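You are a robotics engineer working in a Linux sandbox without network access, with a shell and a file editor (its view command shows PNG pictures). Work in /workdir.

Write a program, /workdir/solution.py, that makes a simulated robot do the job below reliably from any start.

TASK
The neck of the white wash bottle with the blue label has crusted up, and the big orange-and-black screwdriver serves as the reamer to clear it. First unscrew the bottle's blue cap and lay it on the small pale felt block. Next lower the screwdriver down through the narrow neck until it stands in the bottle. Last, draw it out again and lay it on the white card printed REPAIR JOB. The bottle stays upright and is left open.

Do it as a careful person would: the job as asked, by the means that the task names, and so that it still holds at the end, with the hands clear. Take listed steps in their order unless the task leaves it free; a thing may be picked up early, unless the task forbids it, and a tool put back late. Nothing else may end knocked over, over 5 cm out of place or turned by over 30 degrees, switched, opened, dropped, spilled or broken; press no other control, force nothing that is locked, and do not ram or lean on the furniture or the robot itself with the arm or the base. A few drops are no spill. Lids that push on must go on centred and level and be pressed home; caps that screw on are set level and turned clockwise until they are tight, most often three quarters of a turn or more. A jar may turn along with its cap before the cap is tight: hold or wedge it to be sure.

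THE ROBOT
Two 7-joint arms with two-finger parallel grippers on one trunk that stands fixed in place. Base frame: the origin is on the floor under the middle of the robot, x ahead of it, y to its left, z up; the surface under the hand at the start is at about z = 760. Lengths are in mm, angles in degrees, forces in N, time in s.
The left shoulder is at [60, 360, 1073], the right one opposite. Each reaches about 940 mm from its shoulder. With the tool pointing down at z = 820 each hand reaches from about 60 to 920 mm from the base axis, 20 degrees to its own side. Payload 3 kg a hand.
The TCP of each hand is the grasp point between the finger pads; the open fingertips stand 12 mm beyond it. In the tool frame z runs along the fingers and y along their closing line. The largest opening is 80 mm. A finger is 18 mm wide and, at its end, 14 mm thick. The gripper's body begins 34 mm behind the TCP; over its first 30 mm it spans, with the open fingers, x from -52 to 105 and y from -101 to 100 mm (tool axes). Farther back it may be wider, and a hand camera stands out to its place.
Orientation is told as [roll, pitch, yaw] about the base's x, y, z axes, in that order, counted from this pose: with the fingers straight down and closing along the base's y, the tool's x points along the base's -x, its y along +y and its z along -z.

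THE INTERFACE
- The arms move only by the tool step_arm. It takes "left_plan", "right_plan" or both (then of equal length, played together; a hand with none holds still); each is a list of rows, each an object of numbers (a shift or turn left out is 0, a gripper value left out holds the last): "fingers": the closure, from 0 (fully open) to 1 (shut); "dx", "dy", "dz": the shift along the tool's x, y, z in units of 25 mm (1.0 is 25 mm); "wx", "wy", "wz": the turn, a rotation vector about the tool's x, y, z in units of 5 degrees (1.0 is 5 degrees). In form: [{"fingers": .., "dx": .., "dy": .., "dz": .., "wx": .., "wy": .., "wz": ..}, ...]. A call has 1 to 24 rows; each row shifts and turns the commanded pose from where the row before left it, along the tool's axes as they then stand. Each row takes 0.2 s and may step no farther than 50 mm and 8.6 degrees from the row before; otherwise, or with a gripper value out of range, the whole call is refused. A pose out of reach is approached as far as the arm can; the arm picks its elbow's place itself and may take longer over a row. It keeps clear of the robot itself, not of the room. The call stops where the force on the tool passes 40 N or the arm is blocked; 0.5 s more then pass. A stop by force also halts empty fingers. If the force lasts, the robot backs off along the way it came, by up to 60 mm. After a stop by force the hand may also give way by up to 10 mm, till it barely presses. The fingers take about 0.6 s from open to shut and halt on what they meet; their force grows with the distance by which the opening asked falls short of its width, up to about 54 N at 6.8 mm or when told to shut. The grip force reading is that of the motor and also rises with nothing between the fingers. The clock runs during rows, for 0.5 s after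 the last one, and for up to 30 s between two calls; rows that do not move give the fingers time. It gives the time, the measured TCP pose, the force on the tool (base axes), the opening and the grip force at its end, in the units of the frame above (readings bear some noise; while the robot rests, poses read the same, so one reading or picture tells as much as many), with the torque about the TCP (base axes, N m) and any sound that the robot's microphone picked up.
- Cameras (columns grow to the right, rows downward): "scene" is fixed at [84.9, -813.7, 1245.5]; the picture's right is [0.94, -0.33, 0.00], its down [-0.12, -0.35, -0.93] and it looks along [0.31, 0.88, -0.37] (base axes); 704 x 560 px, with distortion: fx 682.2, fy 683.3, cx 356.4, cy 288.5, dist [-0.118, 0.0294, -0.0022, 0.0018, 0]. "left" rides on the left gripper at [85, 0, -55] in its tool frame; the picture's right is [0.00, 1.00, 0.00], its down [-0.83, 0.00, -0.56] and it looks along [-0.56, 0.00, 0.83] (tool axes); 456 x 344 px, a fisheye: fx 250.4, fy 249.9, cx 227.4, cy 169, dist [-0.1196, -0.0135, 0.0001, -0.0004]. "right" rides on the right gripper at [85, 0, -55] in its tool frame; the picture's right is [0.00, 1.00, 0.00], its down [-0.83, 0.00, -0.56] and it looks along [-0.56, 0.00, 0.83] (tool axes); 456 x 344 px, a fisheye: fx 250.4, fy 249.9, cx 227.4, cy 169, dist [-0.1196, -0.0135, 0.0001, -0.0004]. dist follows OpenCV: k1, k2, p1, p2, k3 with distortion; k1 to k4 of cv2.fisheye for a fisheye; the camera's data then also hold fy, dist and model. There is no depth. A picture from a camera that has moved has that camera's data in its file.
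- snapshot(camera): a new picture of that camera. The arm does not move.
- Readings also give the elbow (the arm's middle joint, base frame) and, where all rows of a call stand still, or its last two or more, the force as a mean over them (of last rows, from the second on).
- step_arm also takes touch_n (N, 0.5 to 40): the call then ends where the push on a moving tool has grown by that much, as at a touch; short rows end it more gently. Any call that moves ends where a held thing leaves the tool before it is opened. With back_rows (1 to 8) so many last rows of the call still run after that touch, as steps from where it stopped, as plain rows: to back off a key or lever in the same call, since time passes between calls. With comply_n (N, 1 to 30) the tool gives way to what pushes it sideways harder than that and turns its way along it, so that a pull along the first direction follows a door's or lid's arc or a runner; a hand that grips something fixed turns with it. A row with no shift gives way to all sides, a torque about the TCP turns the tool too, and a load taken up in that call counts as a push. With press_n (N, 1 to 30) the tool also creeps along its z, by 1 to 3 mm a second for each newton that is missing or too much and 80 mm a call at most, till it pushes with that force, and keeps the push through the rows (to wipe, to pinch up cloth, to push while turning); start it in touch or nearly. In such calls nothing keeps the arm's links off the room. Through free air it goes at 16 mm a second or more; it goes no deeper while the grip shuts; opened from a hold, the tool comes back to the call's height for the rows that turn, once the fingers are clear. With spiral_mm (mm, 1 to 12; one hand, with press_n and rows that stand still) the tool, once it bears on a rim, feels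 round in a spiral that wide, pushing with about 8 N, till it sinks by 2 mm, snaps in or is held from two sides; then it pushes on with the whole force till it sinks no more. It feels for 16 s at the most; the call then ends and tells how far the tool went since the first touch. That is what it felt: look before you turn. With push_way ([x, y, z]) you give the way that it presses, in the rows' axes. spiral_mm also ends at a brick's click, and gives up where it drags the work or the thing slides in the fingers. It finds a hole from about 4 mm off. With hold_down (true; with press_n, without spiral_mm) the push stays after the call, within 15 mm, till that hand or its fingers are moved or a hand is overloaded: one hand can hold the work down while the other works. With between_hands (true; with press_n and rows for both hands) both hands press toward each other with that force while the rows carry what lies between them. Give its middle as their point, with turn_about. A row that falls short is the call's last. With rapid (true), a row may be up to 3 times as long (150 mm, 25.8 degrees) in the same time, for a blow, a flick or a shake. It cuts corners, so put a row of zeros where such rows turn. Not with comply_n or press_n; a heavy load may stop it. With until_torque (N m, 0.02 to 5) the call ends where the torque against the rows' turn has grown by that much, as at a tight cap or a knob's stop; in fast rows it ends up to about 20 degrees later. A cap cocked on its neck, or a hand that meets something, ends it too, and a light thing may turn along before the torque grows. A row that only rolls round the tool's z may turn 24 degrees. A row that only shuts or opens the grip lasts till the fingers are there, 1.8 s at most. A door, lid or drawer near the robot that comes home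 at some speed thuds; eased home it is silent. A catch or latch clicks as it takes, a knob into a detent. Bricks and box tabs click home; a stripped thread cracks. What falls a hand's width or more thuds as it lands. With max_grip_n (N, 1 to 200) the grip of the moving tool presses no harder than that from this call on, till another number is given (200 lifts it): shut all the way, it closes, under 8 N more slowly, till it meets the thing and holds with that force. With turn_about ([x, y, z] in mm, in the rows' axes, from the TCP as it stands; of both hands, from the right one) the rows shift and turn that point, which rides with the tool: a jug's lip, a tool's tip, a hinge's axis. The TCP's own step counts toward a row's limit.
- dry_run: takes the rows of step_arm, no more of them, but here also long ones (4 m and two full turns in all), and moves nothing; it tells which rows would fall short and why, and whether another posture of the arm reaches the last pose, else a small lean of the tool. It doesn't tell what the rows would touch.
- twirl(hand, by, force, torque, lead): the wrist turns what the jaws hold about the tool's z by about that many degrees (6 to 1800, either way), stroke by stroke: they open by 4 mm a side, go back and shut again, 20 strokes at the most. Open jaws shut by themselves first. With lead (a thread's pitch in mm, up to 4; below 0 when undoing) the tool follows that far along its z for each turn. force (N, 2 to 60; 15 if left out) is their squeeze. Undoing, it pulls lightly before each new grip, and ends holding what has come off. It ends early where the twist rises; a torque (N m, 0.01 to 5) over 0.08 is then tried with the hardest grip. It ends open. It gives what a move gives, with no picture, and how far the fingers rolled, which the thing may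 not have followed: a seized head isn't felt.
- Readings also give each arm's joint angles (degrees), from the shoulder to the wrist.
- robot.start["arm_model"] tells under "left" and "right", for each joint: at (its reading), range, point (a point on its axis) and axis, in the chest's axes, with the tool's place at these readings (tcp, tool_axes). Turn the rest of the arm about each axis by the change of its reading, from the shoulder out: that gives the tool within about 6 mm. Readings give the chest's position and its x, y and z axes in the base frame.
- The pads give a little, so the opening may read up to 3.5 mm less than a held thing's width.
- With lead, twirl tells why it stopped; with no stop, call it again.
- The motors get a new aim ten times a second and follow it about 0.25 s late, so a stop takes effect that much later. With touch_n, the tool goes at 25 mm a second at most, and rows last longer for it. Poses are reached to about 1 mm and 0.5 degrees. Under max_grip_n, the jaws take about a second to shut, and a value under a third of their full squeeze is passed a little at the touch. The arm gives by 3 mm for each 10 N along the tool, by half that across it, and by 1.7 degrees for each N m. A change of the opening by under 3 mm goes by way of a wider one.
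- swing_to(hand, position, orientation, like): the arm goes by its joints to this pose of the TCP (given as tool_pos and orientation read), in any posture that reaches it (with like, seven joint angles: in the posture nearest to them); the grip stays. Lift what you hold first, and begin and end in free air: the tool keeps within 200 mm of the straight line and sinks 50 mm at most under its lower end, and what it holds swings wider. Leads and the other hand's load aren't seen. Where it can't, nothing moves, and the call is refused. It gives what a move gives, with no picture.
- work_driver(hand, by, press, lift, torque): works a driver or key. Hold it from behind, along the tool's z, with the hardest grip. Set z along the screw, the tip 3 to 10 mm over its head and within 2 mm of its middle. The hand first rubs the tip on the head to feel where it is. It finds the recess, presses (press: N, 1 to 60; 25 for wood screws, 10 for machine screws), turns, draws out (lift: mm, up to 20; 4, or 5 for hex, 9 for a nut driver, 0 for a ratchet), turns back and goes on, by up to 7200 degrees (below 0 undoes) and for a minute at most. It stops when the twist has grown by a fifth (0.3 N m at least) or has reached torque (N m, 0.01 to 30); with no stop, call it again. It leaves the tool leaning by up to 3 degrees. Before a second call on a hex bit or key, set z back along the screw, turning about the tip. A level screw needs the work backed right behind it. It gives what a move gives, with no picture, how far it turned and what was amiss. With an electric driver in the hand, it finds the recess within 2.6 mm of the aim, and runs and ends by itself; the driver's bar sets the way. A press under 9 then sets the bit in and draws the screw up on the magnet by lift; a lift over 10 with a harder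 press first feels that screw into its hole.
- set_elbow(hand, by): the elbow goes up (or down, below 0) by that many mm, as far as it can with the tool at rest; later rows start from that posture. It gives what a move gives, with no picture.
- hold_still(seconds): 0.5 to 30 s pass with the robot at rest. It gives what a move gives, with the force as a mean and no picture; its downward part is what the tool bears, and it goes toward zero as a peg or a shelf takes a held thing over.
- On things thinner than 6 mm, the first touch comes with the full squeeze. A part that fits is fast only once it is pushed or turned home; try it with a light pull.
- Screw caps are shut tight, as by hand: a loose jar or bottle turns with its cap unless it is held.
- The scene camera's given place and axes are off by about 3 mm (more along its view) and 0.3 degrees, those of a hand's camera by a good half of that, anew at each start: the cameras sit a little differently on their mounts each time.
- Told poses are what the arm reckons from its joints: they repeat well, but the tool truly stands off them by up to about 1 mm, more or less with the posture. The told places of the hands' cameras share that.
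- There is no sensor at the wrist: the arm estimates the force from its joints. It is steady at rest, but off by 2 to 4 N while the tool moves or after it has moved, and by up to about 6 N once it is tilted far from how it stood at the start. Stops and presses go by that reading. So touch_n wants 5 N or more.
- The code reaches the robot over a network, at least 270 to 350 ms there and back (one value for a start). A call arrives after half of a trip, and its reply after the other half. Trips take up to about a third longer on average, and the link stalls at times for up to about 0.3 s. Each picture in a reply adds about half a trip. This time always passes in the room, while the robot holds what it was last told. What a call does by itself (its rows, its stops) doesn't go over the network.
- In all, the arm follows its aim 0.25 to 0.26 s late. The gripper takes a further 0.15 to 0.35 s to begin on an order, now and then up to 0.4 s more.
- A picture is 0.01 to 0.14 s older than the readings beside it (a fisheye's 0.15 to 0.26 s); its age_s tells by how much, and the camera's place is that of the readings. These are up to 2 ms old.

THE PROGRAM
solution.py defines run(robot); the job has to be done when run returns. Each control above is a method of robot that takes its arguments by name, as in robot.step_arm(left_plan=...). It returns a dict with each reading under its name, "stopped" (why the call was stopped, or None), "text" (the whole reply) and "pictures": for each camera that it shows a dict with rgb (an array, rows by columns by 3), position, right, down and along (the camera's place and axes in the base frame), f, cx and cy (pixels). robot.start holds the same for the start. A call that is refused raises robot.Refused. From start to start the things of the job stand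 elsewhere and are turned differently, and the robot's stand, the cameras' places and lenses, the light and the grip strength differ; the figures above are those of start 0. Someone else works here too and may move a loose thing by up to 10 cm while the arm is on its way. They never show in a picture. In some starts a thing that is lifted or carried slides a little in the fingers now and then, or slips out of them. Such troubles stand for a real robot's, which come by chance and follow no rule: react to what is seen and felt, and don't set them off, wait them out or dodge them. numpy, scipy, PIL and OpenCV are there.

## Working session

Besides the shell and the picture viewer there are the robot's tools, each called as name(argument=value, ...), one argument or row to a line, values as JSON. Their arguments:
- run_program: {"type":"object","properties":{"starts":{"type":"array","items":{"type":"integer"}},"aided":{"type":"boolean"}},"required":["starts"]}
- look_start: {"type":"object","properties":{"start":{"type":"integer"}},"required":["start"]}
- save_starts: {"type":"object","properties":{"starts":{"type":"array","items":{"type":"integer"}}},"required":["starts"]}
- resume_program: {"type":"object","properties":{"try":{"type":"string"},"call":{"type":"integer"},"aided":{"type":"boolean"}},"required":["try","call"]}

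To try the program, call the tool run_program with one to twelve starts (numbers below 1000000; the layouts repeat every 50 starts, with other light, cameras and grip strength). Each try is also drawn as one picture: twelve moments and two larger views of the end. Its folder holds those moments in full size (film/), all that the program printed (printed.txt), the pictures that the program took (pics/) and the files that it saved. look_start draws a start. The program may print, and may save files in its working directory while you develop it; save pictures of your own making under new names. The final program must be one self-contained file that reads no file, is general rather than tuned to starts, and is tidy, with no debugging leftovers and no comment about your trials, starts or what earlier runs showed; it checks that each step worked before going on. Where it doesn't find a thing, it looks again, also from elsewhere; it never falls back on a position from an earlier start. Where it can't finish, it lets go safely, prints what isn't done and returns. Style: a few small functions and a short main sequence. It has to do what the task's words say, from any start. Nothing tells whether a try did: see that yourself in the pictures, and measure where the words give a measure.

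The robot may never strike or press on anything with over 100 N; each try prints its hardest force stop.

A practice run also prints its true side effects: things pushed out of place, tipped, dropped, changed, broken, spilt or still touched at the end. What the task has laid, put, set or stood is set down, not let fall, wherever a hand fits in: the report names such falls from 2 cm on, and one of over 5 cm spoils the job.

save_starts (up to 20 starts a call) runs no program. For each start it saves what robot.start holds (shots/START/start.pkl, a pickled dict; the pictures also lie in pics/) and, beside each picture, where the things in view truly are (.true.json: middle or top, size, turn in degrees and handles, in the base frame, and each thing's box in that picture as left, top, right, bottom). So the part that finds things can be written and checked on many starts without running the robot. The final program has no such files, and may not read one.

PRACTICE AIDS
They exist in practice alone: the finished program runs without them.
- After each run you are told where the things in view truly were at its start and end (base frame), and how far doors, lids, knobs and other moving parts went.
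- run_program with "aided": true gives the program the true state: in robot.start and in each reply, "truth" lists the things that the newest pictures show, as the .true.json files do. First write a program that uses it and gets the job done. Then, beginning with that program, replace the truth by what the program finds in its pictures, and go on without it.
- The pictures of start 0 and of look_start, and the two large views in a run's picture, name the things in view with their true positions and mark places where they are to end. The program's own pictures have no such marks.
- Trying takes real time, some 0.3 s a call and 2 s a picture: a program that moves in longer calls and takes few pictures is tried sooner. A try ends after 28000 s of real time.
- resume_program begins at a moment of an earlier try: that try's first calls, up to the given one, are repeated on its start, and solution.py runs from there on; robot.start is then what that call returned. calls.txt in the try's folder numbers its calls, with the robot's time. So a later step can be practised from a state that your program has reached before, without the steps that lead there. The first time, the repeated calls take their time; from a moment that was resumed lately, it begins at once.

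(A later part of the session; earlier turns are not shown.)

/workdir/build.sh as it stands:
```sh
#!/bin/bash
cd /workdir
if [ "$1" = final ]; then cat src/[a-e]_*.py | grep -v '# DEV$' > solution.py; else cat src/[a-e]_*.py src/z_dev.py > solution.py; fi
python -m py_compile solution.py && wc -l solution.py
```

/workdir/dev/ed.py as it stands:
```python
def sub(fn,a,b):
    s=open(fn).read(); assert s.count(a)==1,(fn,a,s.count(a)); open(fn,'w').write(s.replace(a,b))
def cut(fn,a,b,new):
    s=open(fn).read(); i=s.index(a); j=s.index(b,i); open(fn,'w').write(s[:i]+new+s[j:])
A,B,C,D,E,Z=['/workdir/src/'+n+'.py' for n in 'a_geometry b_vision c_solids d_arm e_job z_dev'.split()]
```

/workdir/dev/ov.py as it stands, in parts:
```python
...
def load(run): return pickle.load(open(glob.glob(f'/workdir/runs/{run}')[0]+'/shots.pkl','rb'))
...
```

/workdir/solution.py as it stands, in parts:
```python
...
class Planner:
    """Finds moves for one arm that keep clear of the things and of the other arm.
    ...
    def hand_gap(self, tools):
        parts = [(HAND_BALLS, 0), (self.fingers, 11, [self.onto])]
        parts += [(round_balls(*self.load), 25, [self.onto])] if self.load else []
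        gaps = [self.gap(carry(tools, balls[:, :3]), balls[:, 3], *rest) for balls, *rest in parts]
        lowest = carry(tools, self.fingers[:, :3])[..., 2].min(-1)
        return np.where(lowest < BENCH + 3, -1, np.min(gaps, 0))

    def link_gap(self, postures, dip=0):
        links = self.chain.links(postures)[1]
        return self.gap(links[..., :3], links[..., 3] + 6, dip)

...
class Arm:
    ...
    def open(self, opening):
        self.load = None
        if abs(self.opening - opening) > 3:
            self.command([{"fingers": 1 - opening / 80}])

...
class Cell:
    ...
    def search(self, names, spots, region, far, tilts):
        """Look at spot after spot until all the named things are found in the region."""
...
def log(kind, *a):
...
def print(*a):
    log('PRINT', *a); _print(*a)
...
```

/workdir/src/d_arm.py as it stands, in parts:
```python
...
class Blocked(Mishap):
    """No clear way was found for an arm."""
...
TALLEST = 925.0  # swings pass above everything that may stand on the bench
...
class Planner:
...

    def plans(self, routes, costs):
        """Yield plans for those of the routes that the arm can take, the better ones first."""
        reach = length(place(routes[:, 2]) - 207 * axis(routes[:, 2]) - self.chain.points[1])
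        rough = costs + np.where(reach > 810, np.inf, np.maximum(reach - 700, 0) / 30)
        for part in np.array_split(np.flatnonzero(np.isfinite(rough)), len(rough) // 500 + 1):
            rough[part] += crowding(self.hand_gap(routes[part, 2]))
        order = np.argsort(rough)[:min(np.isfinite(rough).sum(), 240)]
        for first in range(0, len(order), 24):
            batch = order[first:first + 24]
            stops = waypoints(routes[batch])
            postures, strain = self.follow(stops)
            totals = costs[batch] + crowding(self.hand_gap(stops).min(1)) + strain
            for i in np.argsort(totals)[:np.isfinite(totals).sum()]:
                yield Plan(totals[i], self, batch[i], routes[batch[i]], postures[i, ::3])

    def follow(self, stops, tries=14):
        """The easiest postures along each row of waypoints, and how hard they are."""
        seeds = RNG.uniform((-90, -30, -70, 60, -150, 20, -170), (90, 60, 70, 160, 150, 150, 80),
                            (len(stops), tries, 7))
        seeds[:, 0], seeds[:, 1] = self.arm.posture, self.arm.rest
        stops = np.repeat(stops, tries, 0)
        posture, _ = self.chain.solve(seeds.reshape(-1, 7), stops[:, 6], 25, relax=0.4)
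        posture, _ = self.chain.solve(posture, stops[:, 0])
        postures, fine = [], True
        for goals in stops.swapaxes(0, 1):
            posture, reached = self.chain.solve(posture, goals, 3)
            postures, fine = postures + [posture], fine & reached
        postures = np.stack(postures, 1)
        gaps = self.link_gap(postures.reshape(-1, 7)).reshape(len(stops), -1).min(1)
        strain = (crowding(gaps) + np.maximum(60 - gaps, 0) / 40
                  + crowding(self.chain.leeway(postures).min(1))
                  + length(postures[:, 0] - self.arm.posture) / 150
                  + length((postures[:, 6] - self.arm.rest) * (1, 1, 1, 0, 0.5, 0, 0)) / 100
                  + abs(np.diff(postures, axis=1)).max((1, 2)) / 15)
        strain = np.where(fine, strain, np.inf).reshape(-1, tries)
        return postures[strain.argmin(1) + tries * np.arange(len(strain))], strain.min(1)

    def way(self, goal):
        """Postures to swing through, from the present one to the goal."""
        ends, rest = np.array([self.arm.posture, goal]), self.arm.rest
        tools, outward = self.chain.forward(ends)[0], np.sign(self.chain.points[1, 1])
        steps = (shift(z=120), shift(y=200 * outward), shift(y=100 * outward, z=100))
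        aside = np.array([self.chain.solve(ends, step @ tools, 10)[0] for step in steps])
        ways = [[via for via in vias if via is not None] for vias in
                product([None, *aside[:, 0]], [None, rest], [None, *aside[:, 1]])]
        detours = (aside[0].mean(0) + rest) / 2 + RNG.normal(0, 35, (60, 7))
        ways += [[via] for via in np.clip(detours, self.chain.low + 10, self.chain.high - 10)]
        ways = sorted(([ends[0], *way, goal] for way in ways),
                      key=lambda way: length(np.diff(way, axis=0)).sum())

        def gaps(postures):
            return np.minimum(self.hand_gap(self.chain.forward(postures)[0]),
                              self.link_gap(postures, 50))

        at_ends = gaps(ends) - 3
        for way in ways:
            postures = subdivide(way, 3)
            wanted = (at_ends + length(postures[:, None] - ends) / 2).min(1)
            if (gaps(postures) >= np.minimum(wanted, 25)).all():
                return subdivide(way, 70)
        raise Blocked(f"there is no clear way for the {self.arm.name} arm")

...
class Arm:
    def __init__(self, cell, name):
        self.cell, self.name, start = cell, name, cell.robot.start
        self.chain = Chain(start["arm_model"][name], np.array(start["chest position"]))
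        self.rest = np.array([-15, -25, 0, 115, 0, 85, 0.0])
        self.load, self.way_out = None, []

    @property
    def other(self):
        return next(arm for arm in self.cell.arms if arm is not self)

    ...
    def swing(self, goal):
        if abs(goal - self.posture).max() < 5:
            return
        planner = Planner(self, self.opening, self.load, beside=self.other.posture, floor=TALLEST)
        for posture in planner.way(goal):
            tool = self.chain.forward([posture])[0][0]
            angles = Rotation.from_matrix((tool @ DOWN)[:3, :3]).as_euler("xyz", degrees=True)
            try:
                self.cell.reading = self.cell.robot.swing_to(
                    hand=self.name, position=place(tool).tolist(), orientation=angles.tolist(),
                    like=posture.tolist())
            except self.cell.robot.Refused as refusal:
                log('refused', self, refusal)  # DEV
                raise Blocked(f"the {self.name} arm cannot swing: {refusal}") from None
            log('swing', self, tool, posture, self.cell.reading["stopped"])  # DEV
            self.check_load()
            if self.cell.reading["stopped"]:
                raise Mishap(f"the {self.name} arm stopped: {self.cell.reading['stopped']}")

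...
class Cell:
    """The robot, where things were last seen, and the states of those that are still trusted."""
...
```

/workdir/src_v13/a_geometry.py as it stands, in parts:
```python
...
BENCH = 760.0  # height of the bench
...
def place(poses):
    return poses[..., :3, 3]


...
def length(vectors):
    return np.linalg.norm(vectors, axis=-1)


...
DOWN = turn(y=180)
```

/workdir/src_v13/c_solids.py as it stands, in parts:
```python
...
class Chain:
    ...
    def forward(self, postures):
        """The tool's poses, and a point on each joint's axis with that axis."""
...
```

```bash
cd /workdir; awk '/done open_bottle/{exit} {print}' runs/021_start117/log.txt | grep -v -E "err |^(chest|fingers|strokes)" | cut -c1-170 | sed -n 18,140p
```

```text
 11.6 enter R cost 7.34 [458.8 -82.1 994.5 | -0 -142 -0] gap 109.75 links 73.12 [2 16 28 110 11 88 28]
 11.6 swing L [476 472 1278] [-15 -25 -0 115 0 85 0] off 0.40 
 11.6 swing R [459 -82 994] [2 16 28 110 11 89 27] off 0.88 
 11.6 look 3 R t 25.20
 15.2 recognise card 1.12 lying [301.8 -197.1 760.0 | -0 -0 -98] 3
 16.9 enter R cost 5.41 [339.4 -55.7 822.2 | 124 -11 120] gap 9.48 links 53.33 [62 33 14 144 -97 95 -4]
 16.9 slide R [459 -82 994] miss 0.47 0.16 [2 16 28 110 11 89 27] F [0 -0 -3] 
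 17.0 swing R [458 -182 1094] [-4 3 23 110 11 103 18] off 1.61 
 17.0 swing R [326 -129 1006] [31 2 28 132 -30 100 -3] off 0.89 
 17.0 swing R [211 -33 987] [69 2 31 153 -72 97 -24] off 1.10 
 17.0 look 4 R t 38.00
 17.1 recognise bottle 2.00 shut [346.6 -60.5 760.0 | 0 0 0] 1
 17.2 slide R [286 -50 822] miss 1.06 0.23 [65 34 19 144 -90 99 -3] F [1 -1 4] 
 17.2 enter L cost 2.69 [345.3 -56.7 919.5 | -90 -156 -0] gap 12.81 links 51.95 [-26 54 86 131 -63 65 37]
 17.3 swing L [476 472 1397] [-14 -17 -1 89 0 103 0] off 0.28 
 17.3 swing L [554 215 1028] [-22 17 49 108 -26 90 16] off 1.05 
 17.3 refused L it found no way there; nothing moved
 17.3 PRINT While trying to unscrew the cap and lay it on the felt block: the left arm cannot swing: it found no way there; nothing moved.
 17.3 slide R [211 -33 987] miss 0.54 0.32 [68 2 32 153 -72 97 -24] F [2 1 5] 
 19.1 enter R cost 4.58 [340.7 -59.5 822.2 | 124 -11 120] gap 9.48 links 53.34 [59 34 16 145 -98 96 -4]
 19.1 swing L [476 472 1278] [-14 -25 -0 115 0 85 0] off 0.50 
 19.1 look 5 R t 54.90
 19.3 recognise bottle 1.87 shut [344.0 -59.8 760.0 | 0 0 0] 1
 19.3 slide R [284 -49 822] miss 0.30 0.20 [64 35 20 144 -89 100 -2] F [0 2 4] 
 19.3 enter L cost 2.80 [346.6 -60.5 919.5 | -166 -69 -0] gap 11.44 links 40.64 [-23 38 81 132 -50 53 -45]
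 19.4 swing L [522 214 1009] [-26 6 50 121 -21 76 -24] off 0.63 
 19.4 swing L [347 -61 1030] [-35 37 99 127 -41 67 -50] off 0.48 
 19.4 look 6 L t 63.00
 19.5 recognise bottle 2.20 shut [346.3 -55.7 760.0 | 0 0 0] 1
 19.5 slide R [286 -45 822] miss 1.24 0.16 [64 34 20 144 -90 99 -3] F [1 -1 4] 
 19.6 look 7 L t 64.60
 19.7 recognise bottle 2.21 shut [346.1 -55.7 760.0 | 0 0 0] 1
 19.7 slide R [305 -48 822] miss 0.93 0.18 [63 34 18 144 -92 98 -3] F [0 2 4] 
 19.7 look 8 L t 66.70
 19.8 recognise bottle 2.20 shut [346.3 -55.7 760.0 | 0 0 0] 1
 19.8 slide R [323 -52 822] miss 0.82 0.50 [61 34 17 144 -95 97 -4] F [-0 1 4] 
 19.9 look 9 L t 68.60
 20.0 recognise bottle 2.24 shut [346.3 -55.7 760.0 | 0 0 0] 1
 20.0 slide R [340 -55 822] miss 1.01 0.36 [60 33 16 144 -97 96 -4] F [-1 0 4] 
 20.0 grip right 58.80
 20.0 slide L [346 -56 980] miss 1.02 0.37 [-32 37 92 131 -44 60 -48] F [2 1 0] 
 20.0 look 10 L t 73.90
 20.2 recognise bottle 2.15 shut [347.6 -52.5 760.0 | 0 0 0] 1
 20.2 slide L [348 -52 980] miss 0.66 0.37 [-33 37 93 131 -44 60 -48] F [2 2 0] 
 20.2 slide L [348 -52 920] miss 0.35 0.33 [-25 38 81 133 -49 53 -46] F [2 0 3] 
 20.2 grip left 30.80
 20.3 twirl 1.1, 1293.1]
stopped: it has come off its thread and is still held 30.70
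 20.3 slide L [350 -57 999] miss 0.66 0.10 [-33 39 95 129 -44 64 -8] F [-0 -0 -1] 
 20.3 slide R [286 -45 822] miss 0.83 0.30 [64 35 20 144 -90 99 -3] F [1 -0 5] 
 20.3 slide R [213 -37 987] miss 1.43 0.24 [67 2 33 153 -72 97 -24] F [2 -0 4] 
 20.3 look 11 L t 145.60
 20.5 recognise bottle 2.59 open [347.2 -54.2 760.0 | 0 0 90] 1
 20.8 enter L cost 3.81 [337.7 27.7 799.5 | -157 -88 -0] gap 7.87 links 72.72 [-17 33 57 144 -61 32 -28]
 22.1 swing L [338 28 969] [-56 37 106 145 -44 56 -39] off 1.18 
 23.2 swing R [150 -110 1197] [93 -44 22 159 -60 105 -33] off 2.51 
 23.2 refused R it found no way there; nothing moved
 23.2 swing L [674 339 1054] [-51 16 55 111 -9 55 -18] off 2.76 
 23.3 swing L [476 472 1278] [-14 -25 -0 115 -0 85 0] off 0.50 
 23.3 swing R [338 -193 1190] [38 -34 12 137 -30 95 -17] off 1.15 
 23.3 swing R [476 -471 1278] [-15 -25 -0 115 0 85 0] off 0.30 
 23.4 swing L [483 236 982] [-36 7 58 125 -17 79 -22] off 3.44 
 23.4 refused L it found no way there; nothing moved
 23.4 PRINT While trying to unscrew the cap and lay it on the felt block: the arms cannot get past each other.
 24.0 enter R cost 7.39 [346.0 27.7 1011.6 | -0 -162 -0] gap 43.97 links 73.28 [15 -1 33 127 15 67 41]
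 24.1 swing R [346 28 1012] [14 -1 35 127 15 66 41] off 1.81 
 24.1 look 12 R t 170.10
 24.6 recognise block 2.51 lying [336.9 26.0 760.0 | 0 0 14] 1
 24.9 enter L cost 4.20 [344.7 27.9 799.5 | -71 -166 -0] gap 10.73 links 73.10 [26 17 19 148 -20 17 18]
 24.9 slide R [346 28 1012] miss 0.82 0.00 [14 -1 35 127 15 66 41] F [-3 0 1] 
 24.9 swing R [476 -471 1278] [-13 -25 -2 115 -1 85 1] off 2.30 
 25.0 swing L [345 28 970] [24 -11 26 146 7 44 -2] off 0.31 
 25.0 look 13 L t 177.40
 25.2 recognise block 2.68 lying [336.3 25.5 760.0 | 0 0 13] 1
 25.2 slide L [344 27 874] miss 0.28 0.51 [22 3 26 150 -3 27 5] F [1 0 -2] 
 25.2 slide L [344 27 806] miss 0.39 0.16 [27 16 19 148 -18 18 16] F [-0 -1 -1] 
 25.2 slide L [344 27 786] miss 10.41 0.16 [28 18 18 148 -20 17 17] F [0 1 2] stopped in row 11 (left hand): the force on the tool changed by as much as was asked; the co
 25.2 lower left True -2.60
 25.2 slide L [344 27 890] miss 1.02 0.14 [22 1 28 150 -1 30 4] F [0 1 -1] 
 25.2 look 14 L t 189.40
 25.4 recognise cap 2.33 on block [342.1 28.2 785.0 | 0 0 0] 1
```

```bash
cd /workdir; awk '/done open_bottle/{p=1} /done stand_driver/{exit} p' runs/021_start117/log.txt | grep -v -E "err |true" | cut -c1-150 | head -70; grep -h -B2 "refused" runs/0{15,18,21}*/log.txt | grep -c refused
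```

```text
 25.4 done open_bottle 189.40
 26.0 enter L cost 7.14 [427.5 101.3 1009.6 | -0 -162 -0] gap 134.13 links 73.28 [11 -4 21 130 11 69 26]
 26.0 slide L [345 28 969] miss 0.96 0.21 [23 -11 27 146 7 44 -2] F [2 -2 0] 
 26.0 swing L [428 101 1010] [12 -4 19 130 11 69 26] off 1.61 
 26.0 look 15 L t 193.90
 27.3 recognise driver 1.91 lying [418.6 98.3 773.0 | -72 -71 -68] 1
 30.4 enter L cost 6.07 [413.1 68.3 775.6 | -125 -123 -7] gap 8.25 links 72.98 [24 24 13 140 -27 23 -29]
 30.4 swing L [423 88 985] [16 -5 20 135 3 59 -10] off 0.54 
 30.4 swing L [413 68 966] [19 -5 22 140 -4 48 -48] off 0.68 
 30.4 look 16 L t 202.70
 30.7 recognise driver 2.16 lying [418.5 101.2 773.0 | -72 -71 -68] 1
 30.8 slide L [413 71 856] miss 0.80 0.27 [19 10 20 143 -15 32 -39] F [2 0 0] 
 30.8 look 17 L t 205.20
 31.2 recognise driver 2.00 lying [418.9 102.6 773.0 | -72 -71 -68] 1
 31.3 slide L [414 73 856] miss 0.84 0.30 [19 10 20 143 -15 32 -39] F [1 -1 -1] 
 31.3 slide L [414 73 776] miss 0.38 0.46 [24 23 13 140 -27 23 -29] F [-1 -2 1] 
 31.3 grip left 28.70
 31.3 slide L [414 73 966] miss 0.39 0.34 [18 -5 22 141 -4 48 -48] F [-1 -1 -2] 
 32.0 enter R cost 8.01 [258.5 -54.2 1129.5 | 170 -0 59] gap 53.32 links 72.10 [35 -52 32 158 -10 50 -115]
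 32.1 swing R [423 -195 1217] [11 -39 16 137 -5 67 -57] off 0.43 
 32.1 refused R it found no way there; nothing moved
 32.2 swing R [258 -54 1249] [36 -52 26 142 -12 65 -120] off 2.12 
 32.2 refused R it found no way there; nothing moved
 32.2 swing R [425 -213 1274] [10 -38 13 128 -6 75 -60] off 0.25 
 32.2 swing R [476 -471 1278] [-16 -25 1 115 1 85 -0] off 1.10 
 32.3 swing R [425 -213 1274] [9 -39 14 129 -5 75 -61] off 0.23 
 32.3 swing R [258 -54 1249] [36 -52 26 142 -12 65 -120] off 1.72 
 32.3 refused R it found no way there; nothing moved
 32.3 search blocked [347 -54 910]
 33.0 enter R cost 8.80 [286.8 247.5 994.5 | -162 -29 -56] gap 42.58 links 60.42 [-45 -33 114 120 -6 23 -116]
 35.7 swing R [425 -214 1273] [11 -38 12 128 -6 75 -60] off 0.75 
 35.7 swing R [476 -471 1278] [-15 -25 0 115 0 85 0] off 0.20 
 37.1 search blocked [370 278 775]
 37.8 enter R cost 12.02 [217.8 87.9 1033.0 | 0 168 0] gap 45.37 links 62.48 [11 -23 61 138 12 50 63]
 38.0 swing R [218 -112 1033] [32 -58 33 168 21 59 43] off 0.35 
 38.0 refused R it found no way there; nothing moved
 38.1 refused R it found no way there; nothing moved
 38.1 swing R [476 -471 1278] [-15 -25 -0 115 -0 85 0] off 0.40 
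 38.3 swing R [218 -112 1033] [32 -58 33 168 21 59 43] off 0.20 
 38.3 refused R it found no way there; nothing moved
 38.3 search blocked [370 88 775]
 39.0 enter R cost 7.80 [453.4 -112.5 994.5 | -25 -140 -9] gap 65.73 links 73.24 [10 8 13 120 23 82 33]
 39.0 swing R [244 -241 1007] [4 -40 9 164 26 88 40] off 0.30 
 39.0 swing R [453 -112 994] [8 8 14 120 23 82 34] off 1.95 
 39.1 look 18 R t 257.80
 39.3 recognise bottle 2.54 open [348.9 -55.2 760.0 | 0 0 0] 1
 40.2 enter L cost 1.86 [349.7 -54.7 947.2 | 120 32 -102] gap 24.41 links 65.35 [14 29 20 117 56 91 -145]
 40.2 swing R [476 -471 1278] [-14 -25 -0 115 -0 85 0] off 0.60 
 40.3 swing L [414 73 1086] [19 -15 20 131 0 67 -53] off 1.29 
 40.3 swing L [357 15 1057] [16 -2 20 124 32 85 -92] off 1.36 
 40.3 swing L [350 -55 1112] [13 12 20 116 63 104 -132] off 2.07 
 40.3 enter R cost 7.16 [374.7 -202.0 1064.4 | -73 -87 -54] gap 57.11 links 73.09 [-8 -22 2 157 67 90 43]
 40.4 swing R [375 -202 1064] [-6 -22 0 157 67 89 43] off 2.33 
 40.4 slide L [350 -55 1069] miss 0.38 0.37 [13 16 20 117 61 100 -135] F [2 -1 1] 
 40.4 look 19 R t 271.30
 40.5 recognise bottle 2.25 open [349.3 -54.2 760.0 | -0 -0 -90] 1
 40.5 look 20 L t 271.30
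 40.6 gauge L [349.1 -56.3 1038.1 | 171 43 -2] 0.60 hold [30.7 0.9 6.6 | -2 78 4] was [29.6 0.0 5.7 | 0 81 0]
 40.6 slide L [350 -56 1070] miss 1.12 0.15 [14 14 20 118 60 98 -131] F [2 -1 2] 
 40.6 look 21 R t 273.60
 40.8 recognise bottle 2.19 open [349.2 -54.2 760.0 | -0 -0 -90] 1
 40.8 look 22 L t 273.60
 40.9 gauge L [350.3 -55.3 1038.4 | 174 45 -0] 0.61 hold [31.8 1.0 7.1 | -1 78 5] was [30.7 0.9 6.6 | -2 78 4]
 40.9 slide L [350 -56 1072] miss 1.41 0.16 [14 13 20 118 61 98 -131] F [2 -1 2] 
 40.9 slide L [350 -56 956] miss 0.82 0.22 [15 26 19 119 58 89 -140] F [3 -2 -1] 
 40.9 slide L [350 -56 937] miss 8.29 0.39 [15 27 19 118 57 88 -141] F [3 -1 1] stopped in row 13 (left hand): the force on the tool changed by as muc
 40.9 lower left True -4.71
 40.9 slide L [393 -29 950] miss 0.50 0.39 [13 30 17 113 53 93 -140] F [2 -1 1] 
 40.9 look 23 R t 289.50
 41.3 recognise driver 1.90 standing [350.7 -56.3 917.0 | -126 126 -7] 1
17
```

```bash
cd /workdir; grep -n -i "refus" runs/021_start117/calls.txt | cut -c1-200; awk 'NR>=72 && NR<=88' runs/021_start117/calls.txt | cut -c1-150; for f in runs/0{15,18,21}*/log.txt; do grep -h -B3 " refused " $f | grep -E "enter|swing|refused" | cut -c1-140 | sed "s|^|${f:9:8} |" ; done | head -70
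```

```text
72 205.2 s step_arm
73 205.5 s snapshot
74 207.4 s step_arm
75 211.8 s step_arm
76 213.2 s step_arm
77 215.5 s step_arm
78 218.7 s swing_to
79 221.7 s swing_to
80 224.5 s swing_to
81 227.0 s swing_to
82 229.8 s swing_to
83 232.3 s swing_to
84 238.7 s swing_to
85 241.2 s swing_to
86 246.0 s swing_to
87 249.6 s swing_to
88 252.3 s swing_to
start59/   7.5 enter L cost 4.08 [373.4 382.2 799.5 | 153 -94 0] gap 27.37 links 44.39 [-82 -57 103 162 91 54 57]
start59/   8.5 refused L it found no way there; nothing moved
start67/  17.1 enter R cost 3.40 [339.6 29.2 799.5 | 168 -65 0] gap 11.72 links 26.21 [30 22 21 140 -21 21 -68]
start67/  18.3 swing R [471 -171 1058] [-40 24 86 115 -42 105 -146] off 0.73 
start67/  18.3 refused R it found no way there; nothing moved
start74/  10.6 enter R cost 2.38 [325.6 362.3 799.5 | -120 -134 -0] gap 24.88 links 65.68 [43 74 50 60 -53 67 -188]
start74/  10.8 refused L it found no way there; nothing moved
start103  15.7 enter R cost 1.85 [309.2 335.2 799.5 | -117 -137 -0] gap 38.50 links 66.58 [39 67 48 73 -51 61 -187]
start103  17.0 refused R it found no way there; nothing moved
start104  50.1 enter L cost 7.93 [298.6 -112.4 979.5 | 170 -0 59] gap 60.20 links 73.10 [22 3 49 135 -58 46 -66]
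start104  52.3 refused L it found no way there; nothing moved
start109   9.2 enter L cost 3.73 [376.7 382.3 799.5 | 154 -93 0] gap 27.15 links 47.23 [-83 -57 103 161 90 55 58]
start109  10.5 refused L it found no way there; nothing moved
start112  20.5 enter L cost 2.07 [434.6 -26.6 967.3 | 119 49 -85] gap 22.01 links 72.83 [-3 26 32 118 54 78 -137]
start112  20.5 refused L it found no way there; nothing moved
start116  18.9 enter R cost 2.00 [289.8 334.7 799.5 | -117 -136 -0] gap 19.32 links 67.01 [34 73 60 75 -64 67 -180]
start116  20.4 refused R it found no way there; nothing moved
start117  17.2 enter L cost 2.69 [345.3 -56.7 919.5 | -90 -156 -0] gap 12.81 links 51.95 [-26 54 86 131 -63 65 37]
start117  17.3 swing L [476 472 1397] [-14 -17 -1 89 0 103 0] off 0.28 
start117  17.3 swing L [554 215 1028] [-22 17 49 108 -26 90 16] off 1.05 
start117  17.3 refused L it found no way there; nothing moved
start117  20.8 enter L cost 3.81 [337.7 27.7 799.5 | -157 -88 -0] gap 7.87 links 72.72 [-17 33 57 144 -61 32 -28]
start117  22.1 swing L [338 28 969] [-56 37 106 145 -44 56 -39] off 1.18 
start117  23.2 swing R [150 -110 1197] [93 -44 22 159 -60 105 -33] off 2.51 
start117  23.2 refused R it found no way there; nothing moved
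start117  23.3 swing R [338 -193 1190] [38 -34 12 137 -30 95 -17] off 1.15 
start117  23.3 swing R [476 -471 1278] [-15 -25 -0 115 0 85 0] off 0.30 
start117  23.4 swing L [483 236 982] [-36 7 58 125 -17 79 -22] off 3.44 
start117  23.4 refused L it found no way there; nothing moved
start117  32.0 enter R cost 8.01 [258.5 -54.2 1129.5 | 170 -0 59] gap 53.32 links 72.10 [35 -52 32 158 -10 50 -115]
start117  32.1 swing R [423 -195 1217] [11 -39 16 137 -5 67 -57] off 0.43 
start117  32.1 refused R it found no way there; nothing moved
start117  32.2 swing R [258 -54 1249] [36 -52 26 142 -12 65 -120] off 2.12 
start117  32.2 refused R it found no way there; nothing moved
start117  32.2 swing R [476 -471 1278] [-16 -25 1 115 1 85 -0] off 1.10 
start117  32.3 swing R [425 -213 1274] [9 -39 14 129 -5 75 -61] off 0.23 
start117  32.3 swing R [258 -54 1249] [36 -52 26 142 -12 65 -120] off 1.72 
start117  32.3 refused R it found no way there; nothing moved
start117  37.8 enter R cost 12.02 [217.8 87.9 1033.0 | 0 168 0] gap 45.37 links 62.48 [11 -23 61 138 12 50 63]
start117  38.0 swing R [218 -112 1033] [32 -58 33 168 21 59 43] off 0.35 
start117  38.0 refused R it found no way there; nothing moved
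start117  38.1 refused R it found no way there; nothing moved
start117  38.1 swing R [476 -471 1278] [-15 -25 -0 115 -0 85 0] off 0.40 
start117  38.3 swing R [218 -112 1033] [32 -58 33 168 21 59 43] off 0.20 
start117  38.3 refused R it found no way there; nothing moved
```

```bash
cd /workdir; cat src/a_geometry.py src/b_vision.py src/c_solids.py src/d_arm.py src/e_job.py | grep -v '# DEV$' > solution.py; cat >> solution.py <<'E'

def run(robot):
    cell = Cell(robot)
    L, R = cell.arms
    def go(arm, q, tag=''):
        q = np.array(q, float)
        tool = arm.chain.forward([q])[0][0]
        angles = Rotation.from_matrix((tool @ DOWN)[:3, :3]).as_euler("xyz", degrees=True)
        try:
            cell.reading = robot.swing_to(hand=arm.name, position=place(tool).tolist(), orientation=angles.tolist(), like=q.tolist())
            print(tag, arm.name, 'ok', np.round(arm.posture), np.round(place(arm.pose)))
        except robot.Refused as e:
            print(tag, arm.name, 'REFUSED', q, np.round(place(tool)), str(e)[:60])
    g = np.array([35, -52, 32, 158, -10, 50, -115]); s = np.array([36, -52, 26, 142, -12, 65, -120])
    go(R, g, 'as was')
    go(R, (g + s) / 2, 'half')
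    go(R, s)
    go(L, [2, -15, 10, 128, -2, 66, -24]); go(L, L.rest)
    go(R, g, 'L away')
    go(R, s)
    go(R, [11, -23, 61, 138, 12, 50, 63], 'other goal, L away')
E
```

```text
(no output)
```

resume_program(
  try="021_start117",
  call=79,
)

```text
start 117: the program ran to its end; ended at 236 s after 8 calls; force stops 0; side effects: big driver is still touched; picture: runs/022_start117/film.png
truly, at the start (base frame, mm): board wash bottle middle [346.0, -58.0, 839.0], turned 86.0 degrees; felt polishing block middle [339.0, 25.0, 772.0], turned -165.0 degrees; cross screwdriver middle [420.0, 100.0, 775.0], turned 90.0 degrees; wash bottle top [346.0, -58.0, 764.0], turned 86.0 degrees; index card middle [303.0, -200.0, 761.0], turned -99.0 degrees; ultrasonic bath lid middle [579.0, 20.0, 883.0], turned to -0.0 degrees (shut 0.0, open 105.0); screen heater key middle [503.0, -280.0, 788.0], slid to -0.0 (shut 0.0, open 2.0); mics drawer middle [727.0, -494.0, 944.0], slid to 0.0 (shut 0.0, open 95.0); blue screen heater middle [580.0, -250.0, 800.0], turned 90.0 degrees; curing box lid middle [580.0, 290.0, 836.0], turned to -0.0 degrees (shut 0.0, open 105.0); cracked screen middle [415.0, -280.0, 768.0], turned 94.0 degrees; curing box key middle [516.0, 260.0, 785.0], slid to -0.0 (shut 0.0, open 2.0); red broken phone middle [415.0, -280.0, 763.0], turned 94.0 degrees; cameras drawer middle [727.0, -494.0, 866.0], slid to 0.0 (shut 0.0, open 95.0); ports drawer middle [727.0, -577.0, 944.0], slid to 0.0 (shut 0.0, open 95.0); white UV curing box middle [580.0, 290.0, 794.0], turned 90.0 degrees
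truly, at the end (base frame, mm): board wash bottle middle [347.0, -56.0, 839.0], turned 95.0 degrees; felt polishing block middle [339.0, 25.0, 772.0], turned -165.0 degrees; cross screwdriver middle [449.0, 466.0, 1272.0], turned -169.0 degrees; wash bottle top [347.0, -56.0, 764.0], turned 95.0 degrees; index card middle [303.0, -200.0, 761.0], turned -99.0 degrees; blue bottle cap middle [345.0, 27.0, 793.0], turned 178.0 degrees; clear glass guard middle [425.0, 300.0, 769.0], turned 87.0 degrees; ultrasonic bath lid middle [579.0, 20.0, 883.0], turned to -0.0 degrees (shut 0.0, open 105.0); gold phone middle [425.0, 300.0, 764.0], turned 87.0 degrees; steel ultrasonic bath middle [580.0, 20.0, 820.0], turned 90.0 degrees
truly, parts that move: ultrasonic bath lid turns from 0 (shut) to 105 (open) degrees: -0 at the start, -0 to -0 on the way, -0 at the end; screen heater key slides from 0 (shut) to 2 (open) mm: -0 at the start, -0 to -0 on the way, -0 at the end; mics drawer slides from 0 (shut) to 95 (open) mm: 0 at the start, 0 to 0 on the way, 0 at the end; curing box lid turns from 0 (shut) to 105 (open) degrees: -0 at the start, -0 to -0 on the way, -0 at the end; curing box key slides from 0 (shut) to 2 (open) mm: -0 at the start, -0 to -0 on the way, -0 at the end; cameras drawer slides from 0 (shut) to 95 (open) mm: 0 at the start, 0 to 0 on the way, 0 at the end; ports drawer slides from 0 (shut) to 95 (open) mm: 0 at the start, 0 to 0 on the way, 0 at the end; ultrasonic bath key slides from 0 (shut) to 2 (open) mm: -0 at the start, -0 to -0 on the way, -0 at the end
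as was right REFUSED [  35.  -52.   32.  158.  -10.   50. -115.] [ 259.  -55. 1127.] it found no way there; nothing moved
half right REFUSED [  35.5  -52.    29.   150.   -11.    57.5 -117.5] [ 257.  -48. 1188.] it found no way there; nothing moved
 right ok [  38.  -51.   25.  142.  -13.   65. -119.] [ 255.  -52. 1248.]
 left ok [  3. -15.   9. 128.  -2.  66. -24.] [ 526.  268. 1119.]
 left ok [-14. -25.  -0. 115.  -0.  85.   0.] [ 476.  472. 1278.]
L away right ok [  37.  -51.   30.  158.  -12.   50. -113.] [ 258.  -55. 1127.]
 right ok [  37.  -52.   25.  142.  -13.   65. -119.] [ 254.  -52. 1249.]
other goal, L away right ok [ 12. -23.  60. 138.  11.  50.  64.] [ 216.   91. 1033.]
```

```bash
cd /workdir; ./build.sh >/dev/null; cat > dev/refu.py <<'E'
import sys,re,glob,pickle,numpy as np
sys.path.insert(0,'/workdir')
import solution as S
S.log=lambda *a:None
class Rb: pass
rb=Rb(); rb.start=pickle.load(open(sorted(glob.glob('/workdir/shots/*/start.pkl'))[0],'rb'))
cell=S.Cell(rb); cell.things={}
A=dict(L=cell.arms[0],R=cell.arms[1])
def gaps(a,q,o):
    p=S.Planner(A[a],80,beside=np.array(o,float),floor=0)
    q=np.atleast_2d(np.array(q,float))
    return p.hand_gap(A[a].chain.forward(q)[0]).min(), p.link_gap(q).min()
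L=[18,-5,22,141,-4,48,-48]
for t,q in dict(g=[35,-52,32,158,-10,50,-115],half=[35.5,-52,29,150,-11,57.5,-117.5],s=[36,-52,26,142,-12,65,-120],g2=[11,-23,61,138,12,50,63],ok=[32,-58,33,168,21,59,43]).items(): print(t,gaps('R',q,L))
out=[]
for f in glob.glob('/workdir/runs/0[12][158]_*/log.txt'):
    cur={}
    for l in open(f):
        m=re.search(r'(swing|slide) ([LR]) \[[^\]]*\].*?\[([-\d ]+)\]',l)
        if not m: continue
        q=[float(x) for x in m[3].split()]; a=m[2]; o='L' if a=='R' else 'R'
        if len(q)!=7: continue
        if m[1]=='swing' and o in cur and a in cur:
            e=gaps(a,q,cur[o]); s=gaps(a,cur[a],cur[o])
            out.append((min(e),min(s),e,f[14:27],a,q,cur[o]))
        cur[a]=q
out.sort(key=lambda x:x[0])
print(len(out))
for o in out[:25]: print(np.round(o[:2]),np.round(o[2]),*o[3:5],np.int32(o[5]),np.int32(o[6]))
print(np.percentile([o[0] for o in out],[1,2,5,10,20]))
E
python dev/refu.py
```

```text
g (np.float64(56.01457214355469), np.float64(199.79953002929688))
half (np.float64(64.77955627441406), np.float64(189.75555419921875))
s (np.float64(90.14279174804688), np.float64(199.73159790039062))
g2 (np.float64(44.45379638671875), np.float64(76.85821533203125))
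ok (np.float64(106.66444396972656), np.float64(206.62100219726562))
1392
[-18.  22.] [173. -18.] 021_start108/ R [  47   61   46   52  -40   80 -190] [  59    4   20  150 -100   85  -26]
[ 5. 82.] [  5. 107.] 015_start72/l L [ 21 -11  22 147   6  44  50] [ 59  -2  18 158 -91  86 -24]
[  8. 393.] [  8. 103.] 018_start104/ L [11 30 32 97 18 77 54] [ 26 -20  10 156   4  44 -27]
[12. 82.] [ 12. 106.] 018_start104/ L [ -2   5  12 125  28  78  38] [  0  22  35 109  59 100  47]
[ 13. 121.] [ 13. 108.] 018_start72/l L [ 26 -11  18 147   5  43  83] [ 58  -2  20 159 -92  86 -23]
[13. 87.] [90. 13.] 015_start63/l R [  20   47   62   92  -44   68 -184] [  36   18   50  139 -100   98  -31]
[ 14. 105.] [ 14. 158.] 018_start104/ L [  34  -49   24  159  -17   46 -116] [ -31   48   85  119  -54   71 -196]
[ 14. 223.] [14. 62.] 015_start71/l L [  0  10  15 118  19  85  29] [ 21  16  38 112  -8  67  17]
[ 14. 192.] [ 14. 147.] 015_start75/l R [ 24 -19  13 136  35  56 -82] [ -2   8  19 117  52 118  44]
[ 18. 166.] [ 18. 157.] 015_start71/l L [ 12 -22  13 137  36  62 -93] [  15   16    8  106   59  114 -131]
[18. 96.] [ 18. 153.] 018_start106/ R [ 24  11  12 105 -23  43  45] [  -8   43   32   70   52   77 -104]
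[ 19. 182.] [ 19. 149.] 018_start71/l R [  -2  -17   23  131   36   70 -104] [   8   12   15  112   66  107 -120]
[ 20. 186.] [ 20. 128.] 015_start72/l R [   9    4    6  106   22   86 -130] [  13    4   19  120   83   70 -122]
[20. 72.] [ 20. 152.] 015_start72/l R [ 19 -37  30 148  -6  49  59] [  14    9   18  113   72   78 -120]
[20. 95.] [ 20. 153.] 018_start72/l R [ 15 -38  33 149  -3  49  57] [  18    9   13  113   72   78 -120]
[ 21. 138.] [ 21. 183.] 015_start72/l R [  51  -45  -15  161  -42   33 -132] [  14    9   18  114   72   77 -120]
[ 21. 163.] [ 21. 161.] 018_start104/ L [   3  -22   11  135   32   75 -113] [ -32   28   69  118   64   83 -125]
[22. 49.] [111.  22.] 021_start108/ R [  24   38   57   82  -32   77 -189] [  59    4   20  150 -100   85  -26]
[ 25. 235.] [ 25. 194.] 021_start116/ R [ 10 -24  28 136  42  65 -96] [   4   -6    8  144   66  113 -142]
[ 25. 113.] [25. 40.] 021_start116/ R [ -22   53  111  112  -48   92 -203] [ 77  32  14 149 -81  95   2]
[30. 91.] [ 30. 176.] 018_start71/l R [  33  -32   26  147  -26   44 -105] [   8    7   14  118   68  102 -128]
[ 30. 175.] [ 30. 144.] 015_start72/l R [   6   -3    6  115   25   81 -122] [  14    9   18  114   72   77 -120]
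[ 31. 235.] [110.  31.] 018_start103/ R [ -2  23  69 112 -25  62  48] [ 92  31  -8 152 -75  84   1]
[ 31. 172.] [ 31. 170.] 015_start72/l R [  19  -42   28  156  -13   36 -127] [  13   10   18  112   72   80 -122]
[ 32. 170.] [137.  32.] 015_start74/l R [  42   61   55   58  -47   80 -190] [ 52  11  41 144 -91  96 -28]
[ 20.06474072  40.29072388  76.24466019 108.18134766 175.54840698]
```

```bash
cd /workdir; grep -n -B9 -A8 "47 61 46 52" runs/021_start108/log.txt | cut -c1-170 | grep -v err; for f in runs/0{15,18,21}*/log.txt; do grep -h " swing " $f | awk '{print $NF}' ; done | sort -n | awk '{a[NR]=$1} END{print a[int(NR*.5)],a[int(NR*.9)],a[int(NR*.97)],a[int(NR*.99)],a[NR]}'
```

```text
74-stopped: it has come off its thread and is still held 30.60
75- 16.9 slide R [467 -21 998] miss 0.81 0.00 [-40 62 97 122 -63 81 -194] F [-0 0 -1] 
76- 16.9 slide L [404 -21 822] miss 0.70 0.14 [57 36 12 136 -114 91 -11] F [-3 1 2] 
77- 16.9 slide L [329 -20 987] miss 1.12 0.15 [59 4 20 150 -100 85 -26] F [-4 2 1] 
78- 16.9 look 11 R t 108.60
79- 17.0 recognise bottle 2.64 open [465.1 -18.9 760.0 | 0 0 90] 1
81- 17.4 enter R cost 2.31 [345.7 365.6 799.5 | -126 -129 -0] gap 38.50 links 71.16 [47 73 42 55 -44 66 -187]
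82- 18.8 swing R [346 266 1069] [24 38 57 82 -32 77 -189] off 0.45 
83: 18.8 swing R [346 366 969] [47 61 46 52 -40 80 -190] off 0.54 
84- 20.0 swing R [557 136 1102] [26 32 32 72 -27 82 -126] off 0.80 
85- 20.0 swing R [617 -197 1213] [6 4 15 94 -13 83 -64] off 0.50 
86- 20.0 swing R [476 -471 1278] [-14 -25 -1 115 -0 85 0] off 0.90 
87- 20.0 swing L [492 268 1102] [22 -10 10 132 -50 85 -13] off 0.20 
88- 20.0 swing L [476 472 1278] [-14 -25 -1 115 0 85 0] off 0.70 
89- 20.1 swing R [617 -196 1211] [8 4 14 94 -14 84 -63] off 1.48 
90- 20.1 swing R [556 137 1101] [26 32 30 73 -26 82 -126] off 0.52 
91- 20.1 swing R [346 366 969] [46 60 46 53 -39 80 -189] off 1.14 
0.96 3.72 6.87 10.40 274.38
```

```bash
cd /workdir; for f in runs/0{15,18,21}*/log.txt; do grep -H " swing " $f | awk '$NF>15' ; done | cut -c1-170; for f in $(grep -l "off 274" runs/0{15,18,21}*/log.txt); do grep -B6 -A6 "off 274" $f | cut -c1-170; done
```

```text
runs/015_start63/log.txt: 21.8 swing L [595 70 1138] [26 0 -10 121 76 58 -31] off 28.98 
runs/015_start69/log.txt: 11.6 swing L [100 237 1264] [-154 -68 -12 158 -40 179 -15] off 274.38 
runs/015_start69/log.txt: 21.9 swing L [299 -104 968] [45 0 17 139 10 31 -35] off 26.18 
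runs/015_start71/log.txt: 16.0 swing L [463 93 967] [22 -1 12 136 -6 49 -51] off 15.27 
 10.3 slide L [276 20 987] miss 1.52 0.17 [60 -2 28 158 -91 86 -24] F [4 5 -3] 
 10.3 look 9 R t 96.40
 10.4 recognise bottle 2.65 open [412.5 23.2 760.0 | 0 0 90] 1
 10.4    err [0.5, 1.2, 0.0]
 10.7 enter R cost 1.66 [319.0 185.3 799.5 | -128 -126 -0] gap 38.50 links 65.89 [17 50 50 111 -53 46 -172]
 11.6 swing L [117 81 1219] [89 -51 33 166 -73 93 -57] off 1.19 
 11.6 swing L [100 237 1264] [-154 -68 -12 158 -40 179 -15] off 274.38 
 11.6 swing L [213 178 1266] [55 -61 17 144 -29 94 -44] off 1.91 
 11.6 swing L [476 471 1278] [-14 -25 -1 115 -0 85 0] off 0.80 
 11.6 swing R [319 185 970] [5 35 67 111 -38 60 -180] off 0.27 
 11.6 look 10 R t 121.20
 11.8 recognise block 2.48 lying [317.8 187.9 760.0 | 0 0 28] 1
 11.8    err [0.8, 0.9, 0.0]
```

```bash
cd /workdir; python - <<'E'
import sys; sys.path.insert(0,'dev')
from ed import *
sub(D,"""    def plans(self, routes, costs):""","""    def swing_gap(self, postures):
        tools = self.chain.forward(postures)[0]
        off_shoulder = length((place(tools) - self.chain.points[1])[:, :2]) - 190
        return np.min([self.hand_gap(tools), self.link_gap(postures, 50), off_shoulder], 0)

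    def plans(self, routes, costs):""")
sub(D,"""
        def gaps(postures):
            return np.minimum(self.hand_gap(self.chain.forward(postures)[0]),
                              self.link_gap(postures, 50))

        at_ends = gaps(ends) - 3
""","""        at_ends = self.swing_gap(ends) - 3
""")
sub(D,"if (gaps(postures) >= np","if (self.swing_gap(postures) >= np")
sub(D,"""        planner = Planner(self, self.opening, self.load, beside=self.other.posture, floor=TALLEST)
        for posture in planner.way(goal):
""","""        low, high = (Planner(self, self.opening, self.load, None, self.other.posture, floor)
                     for floor in (BENCH, TALLEST))
        if low.swing_gap([goal])[0] < 0:
            raise Blocked(f"something is in the {self.name} arm's way")
        for posture in high.way(goal):
""")
sub(D,"""                log('refused', self, refusal)  # DEV
""","""                log('refused', self, refusal, self.posture, posture, self.other.posture)  # DEV
                self.refused.append(goal)
""")
sub(D,"""        self.load, self.way_out = None, []
""","""        self.load, self.way_out, self.refused = None, [], []
""")
sub(D,"""        postures = np.stack(postures, 1)
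        gaps =""","""        for refused in self.arm.refused[-4:]:
            fine = fine & (abs(postures[0] - refused).max(1) > 15)
        postures = np.stack(postures, 1)
        gaps =""")
E
./build.sh; grep -n "refused" src/d_arm.py; awk '/done open_bottle/{p=1} /done stand_driver/{exit} p' runs/021_start113/log.txt | grep -v -E "swing|true" | cut -c1-230 | head -60
```

```text
1295 solution.py
120:        for refused in self.arm.refused[-4:]:
121:            fine = fine & (abs(postures[0] - refused).max(1) > 15)
181:        self.load, self.way_out, self.refused = None, [], []
256:                log('refused', self, refusal, self.posture, posture, self.other.posture)  # DEV
257:                self.refused.append(goal)
 15.0 done open_bottle 130.00
 17.5 enter L cost 4.62 [383.8 168.2 775.5 | 23 -162 3] gap 10.45 links 72.93 [3 18 23 151 9 25 34]
 17.5 slide R [324 260 970] miss 0.45 0.37 [20 45 60 93 -42 67 -184] F [-1 0 -1] 
 17.6 look 13 L t 147.90
 18.0 recognise driver 2.23 lying [356.5 159.4 773.0 | 13 -92 13] 1
 18.0    err [-0.5, -0.6, 0.0]
 18.1 slide L [386 168 856] miss 1.24 0.27 [4 2 24 152 16 38 30] F [-1 -1 1] 
 18.1 look 14 L t 150.70
 18.4 recognise driver 2.11 lying [355.6 158.4 773.0 | 13 -92 13] 1
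 18.4    err [-1.4, -1.6, 0.0]
 18.5 slide L [385 167 856] miss 0.98 0.11 [4 2 24 152 17 38 30] F [0 -1 0] 
 18.5 slide L [385 167 776] miss 0.76 0.39 [6 18 21 150 10 25 33] F [-1 -1 1] stopped in row 16 (left hand): the force on the tool passed its limit at 40 N (the readings are from after the stop); the commanded pose is now the meas
 18.5 PRINT While trying to stand the screwdriver in the bottle: the left hand met something on its way to the driver.
 18.5 slide L [385 167 856] miss 0.85 0.30 [4 2 24 152 17 38 30] F [1 -1 1] 
 18.5 slide L [384 168 966] miss 0.64 0.35 [4 -15 22 149 19 59 30] F [-1 -2 -0] 
 19.1 enter L cost 6.84 [363.9 158.4 1009.6 | -0 -162 -0] gap 181.45 links 72.92 [7 -19 22 145 16 70 19]
 19.2 look 15 L t 162.50
 20.5 recognise driver 1.99 lying [355.7 158.6 773.0 | 14 -92 13] 1
 20.5    err [-1.3, -1.4, 0.0]
 23.1 enter L cost 4.23 [384.7 167.4 775.5 | 24 -162 3] gap 10.76 links 72.93 [-0 19 26 151 7 24 36]
 23.1 slide L [364 158 1010] miss 0.84 0.00 [7 -20 22 145 16 70 19] F [0 -1 -2] 
 23.2 look 16 L t 169.20
 23.6 recognise driver 2.02 lying [356.5 158.7 773.0 | 13 -92 13] 1
 23.6    err [-0.5, -1.3, 0.0]
 23.7 slide L [385 167 856] miss 0.41 0.34 [-2 2 29 152 16 38 30] F [-1 -2 0] 
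 23.7 look 17 L t 171.90
 24.1 recognise driver 1.98 lying [355.2 158.8 773.0 | 13 -92 12] 1
 24.1    err [-1.8, -1.2, 0.0]
 24.2 slide L [384 167 856] miss 0.70 0.22 [-2 2 29 152 16 38 31] F [0 0 2] 
 24.2 slide L [384 167 776] miss 0.80 0.22 [2 18 24 151 7 24 35] F [0 -1 0] 
 24.2 grip left 29.00
 24.2 slide L [384 167 966] miss 1.33 0.22 [-1 -15 27 149 20 59 28] F [-1 -2 0] 
 25.0 enter L cost 2.25 [433.7 -87.6 947.3 | 96 73 -68] gap 29.88 links 72.94 [26 17 10 129 95 60 -144]
 25.1 enter R cost 7.37 [493.1 -173.7 1118.0 | -145 76 35] gap 49.70 links 73.03 [-1 -10 14 123 28 79 -121]
 25.1 slide L [434 -88 1069] miss 0.69 0.36 [19 3 18 129 89 61 -129] F [-1 -3 1] 
 25.1 look 18 R t 195.80
 25.2 recognise bottle 2.30 open [435.4 -89.2 760.0 | 0 0 -45] 1
 25.2    err [0.4, -1.2, 0.0]
 25.3 look 19 L t 195.80
 25.3 gauge L [432.2 -85.8 1037.1 | 145 105 -3] 0.42 hold [31.5 -2.4 9.0 | 3 69 3] was [28.4 0.0 10.8 | 0 71 0]
 25.3 slide L [436 -91 1072] miss 0.42 0.32 [20 2 18 130 90 56 -127] F [-1 -2 1] 
 25.4 look 20 R t 197.90
 25.5 recognise bottle 2.30 open [435.6 -89.1 760.0 | 0 0 -45] 1
 25.5    err [0.6, -1.1, 0.0]
 25.5 look 21 L t 197.90
 25.6 gauge L [434.8 -87.9 1039.3 | 152 97 0] 0.44 hold [31.4 -2.4 8.9 | 8 69 11] was [31.5 -2.4 9.0 | 3 69 3]
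 25.6 PRINT While trying to stand the screwdriver in the bottle: a thing has moved.
 25.6 slide L [434 -88 1112] miss 1.19 0.59 [19 -2 18 129 87 62 -122] F [-0 -3 1] 
 26.2 enter R cost 9.18 [340.8 -121.8 1192.5 | -162 -29 -56] gap 56.17 links 71.61 [20 -60 22 159 12 42 -169]
 26.2 look 22 R t 204.70
 26.5 recognise bottle 1.20 open [434.8 -87.4 760.0 | 0 0 180] 1
 26.5    err [-0.2, 0.6, 0.0]
 27.3 enter L cost 1.11 [436.0 -90.9 949.5 | 99 73 -68] gap 22.19 links 72.93 [18 18 20 127 90 57 -142]
 27.4 enter R cost 7.13 [491.7 -174.5 1118.0 | -144 78 35] gap 43.58 links 73.02 [-3 -11 16 124 28 79 -120]
 27.4 slide L [436 -91 1072] miss 0.47 0.46 [19 3 18 128 86 61 -126] F [-0 -3 1] 
 27.4 look 23 R t 219.40
 27.6 recognise bottle 2.24 open [435.1 -88.8 760.0 | -0 -0 -90] 1
 27.6    err [0.1, -0.8, 0.0]
 27.6 look 24 L t 219.40
 27.7 gauge L [435.2 -89.2 1040.2 | -157 -85 2] 0.39 hold [29.7 -1.0 9.8 | 12 68 14] was [31.4 -2.4 8.9 | 8 69 11]
```

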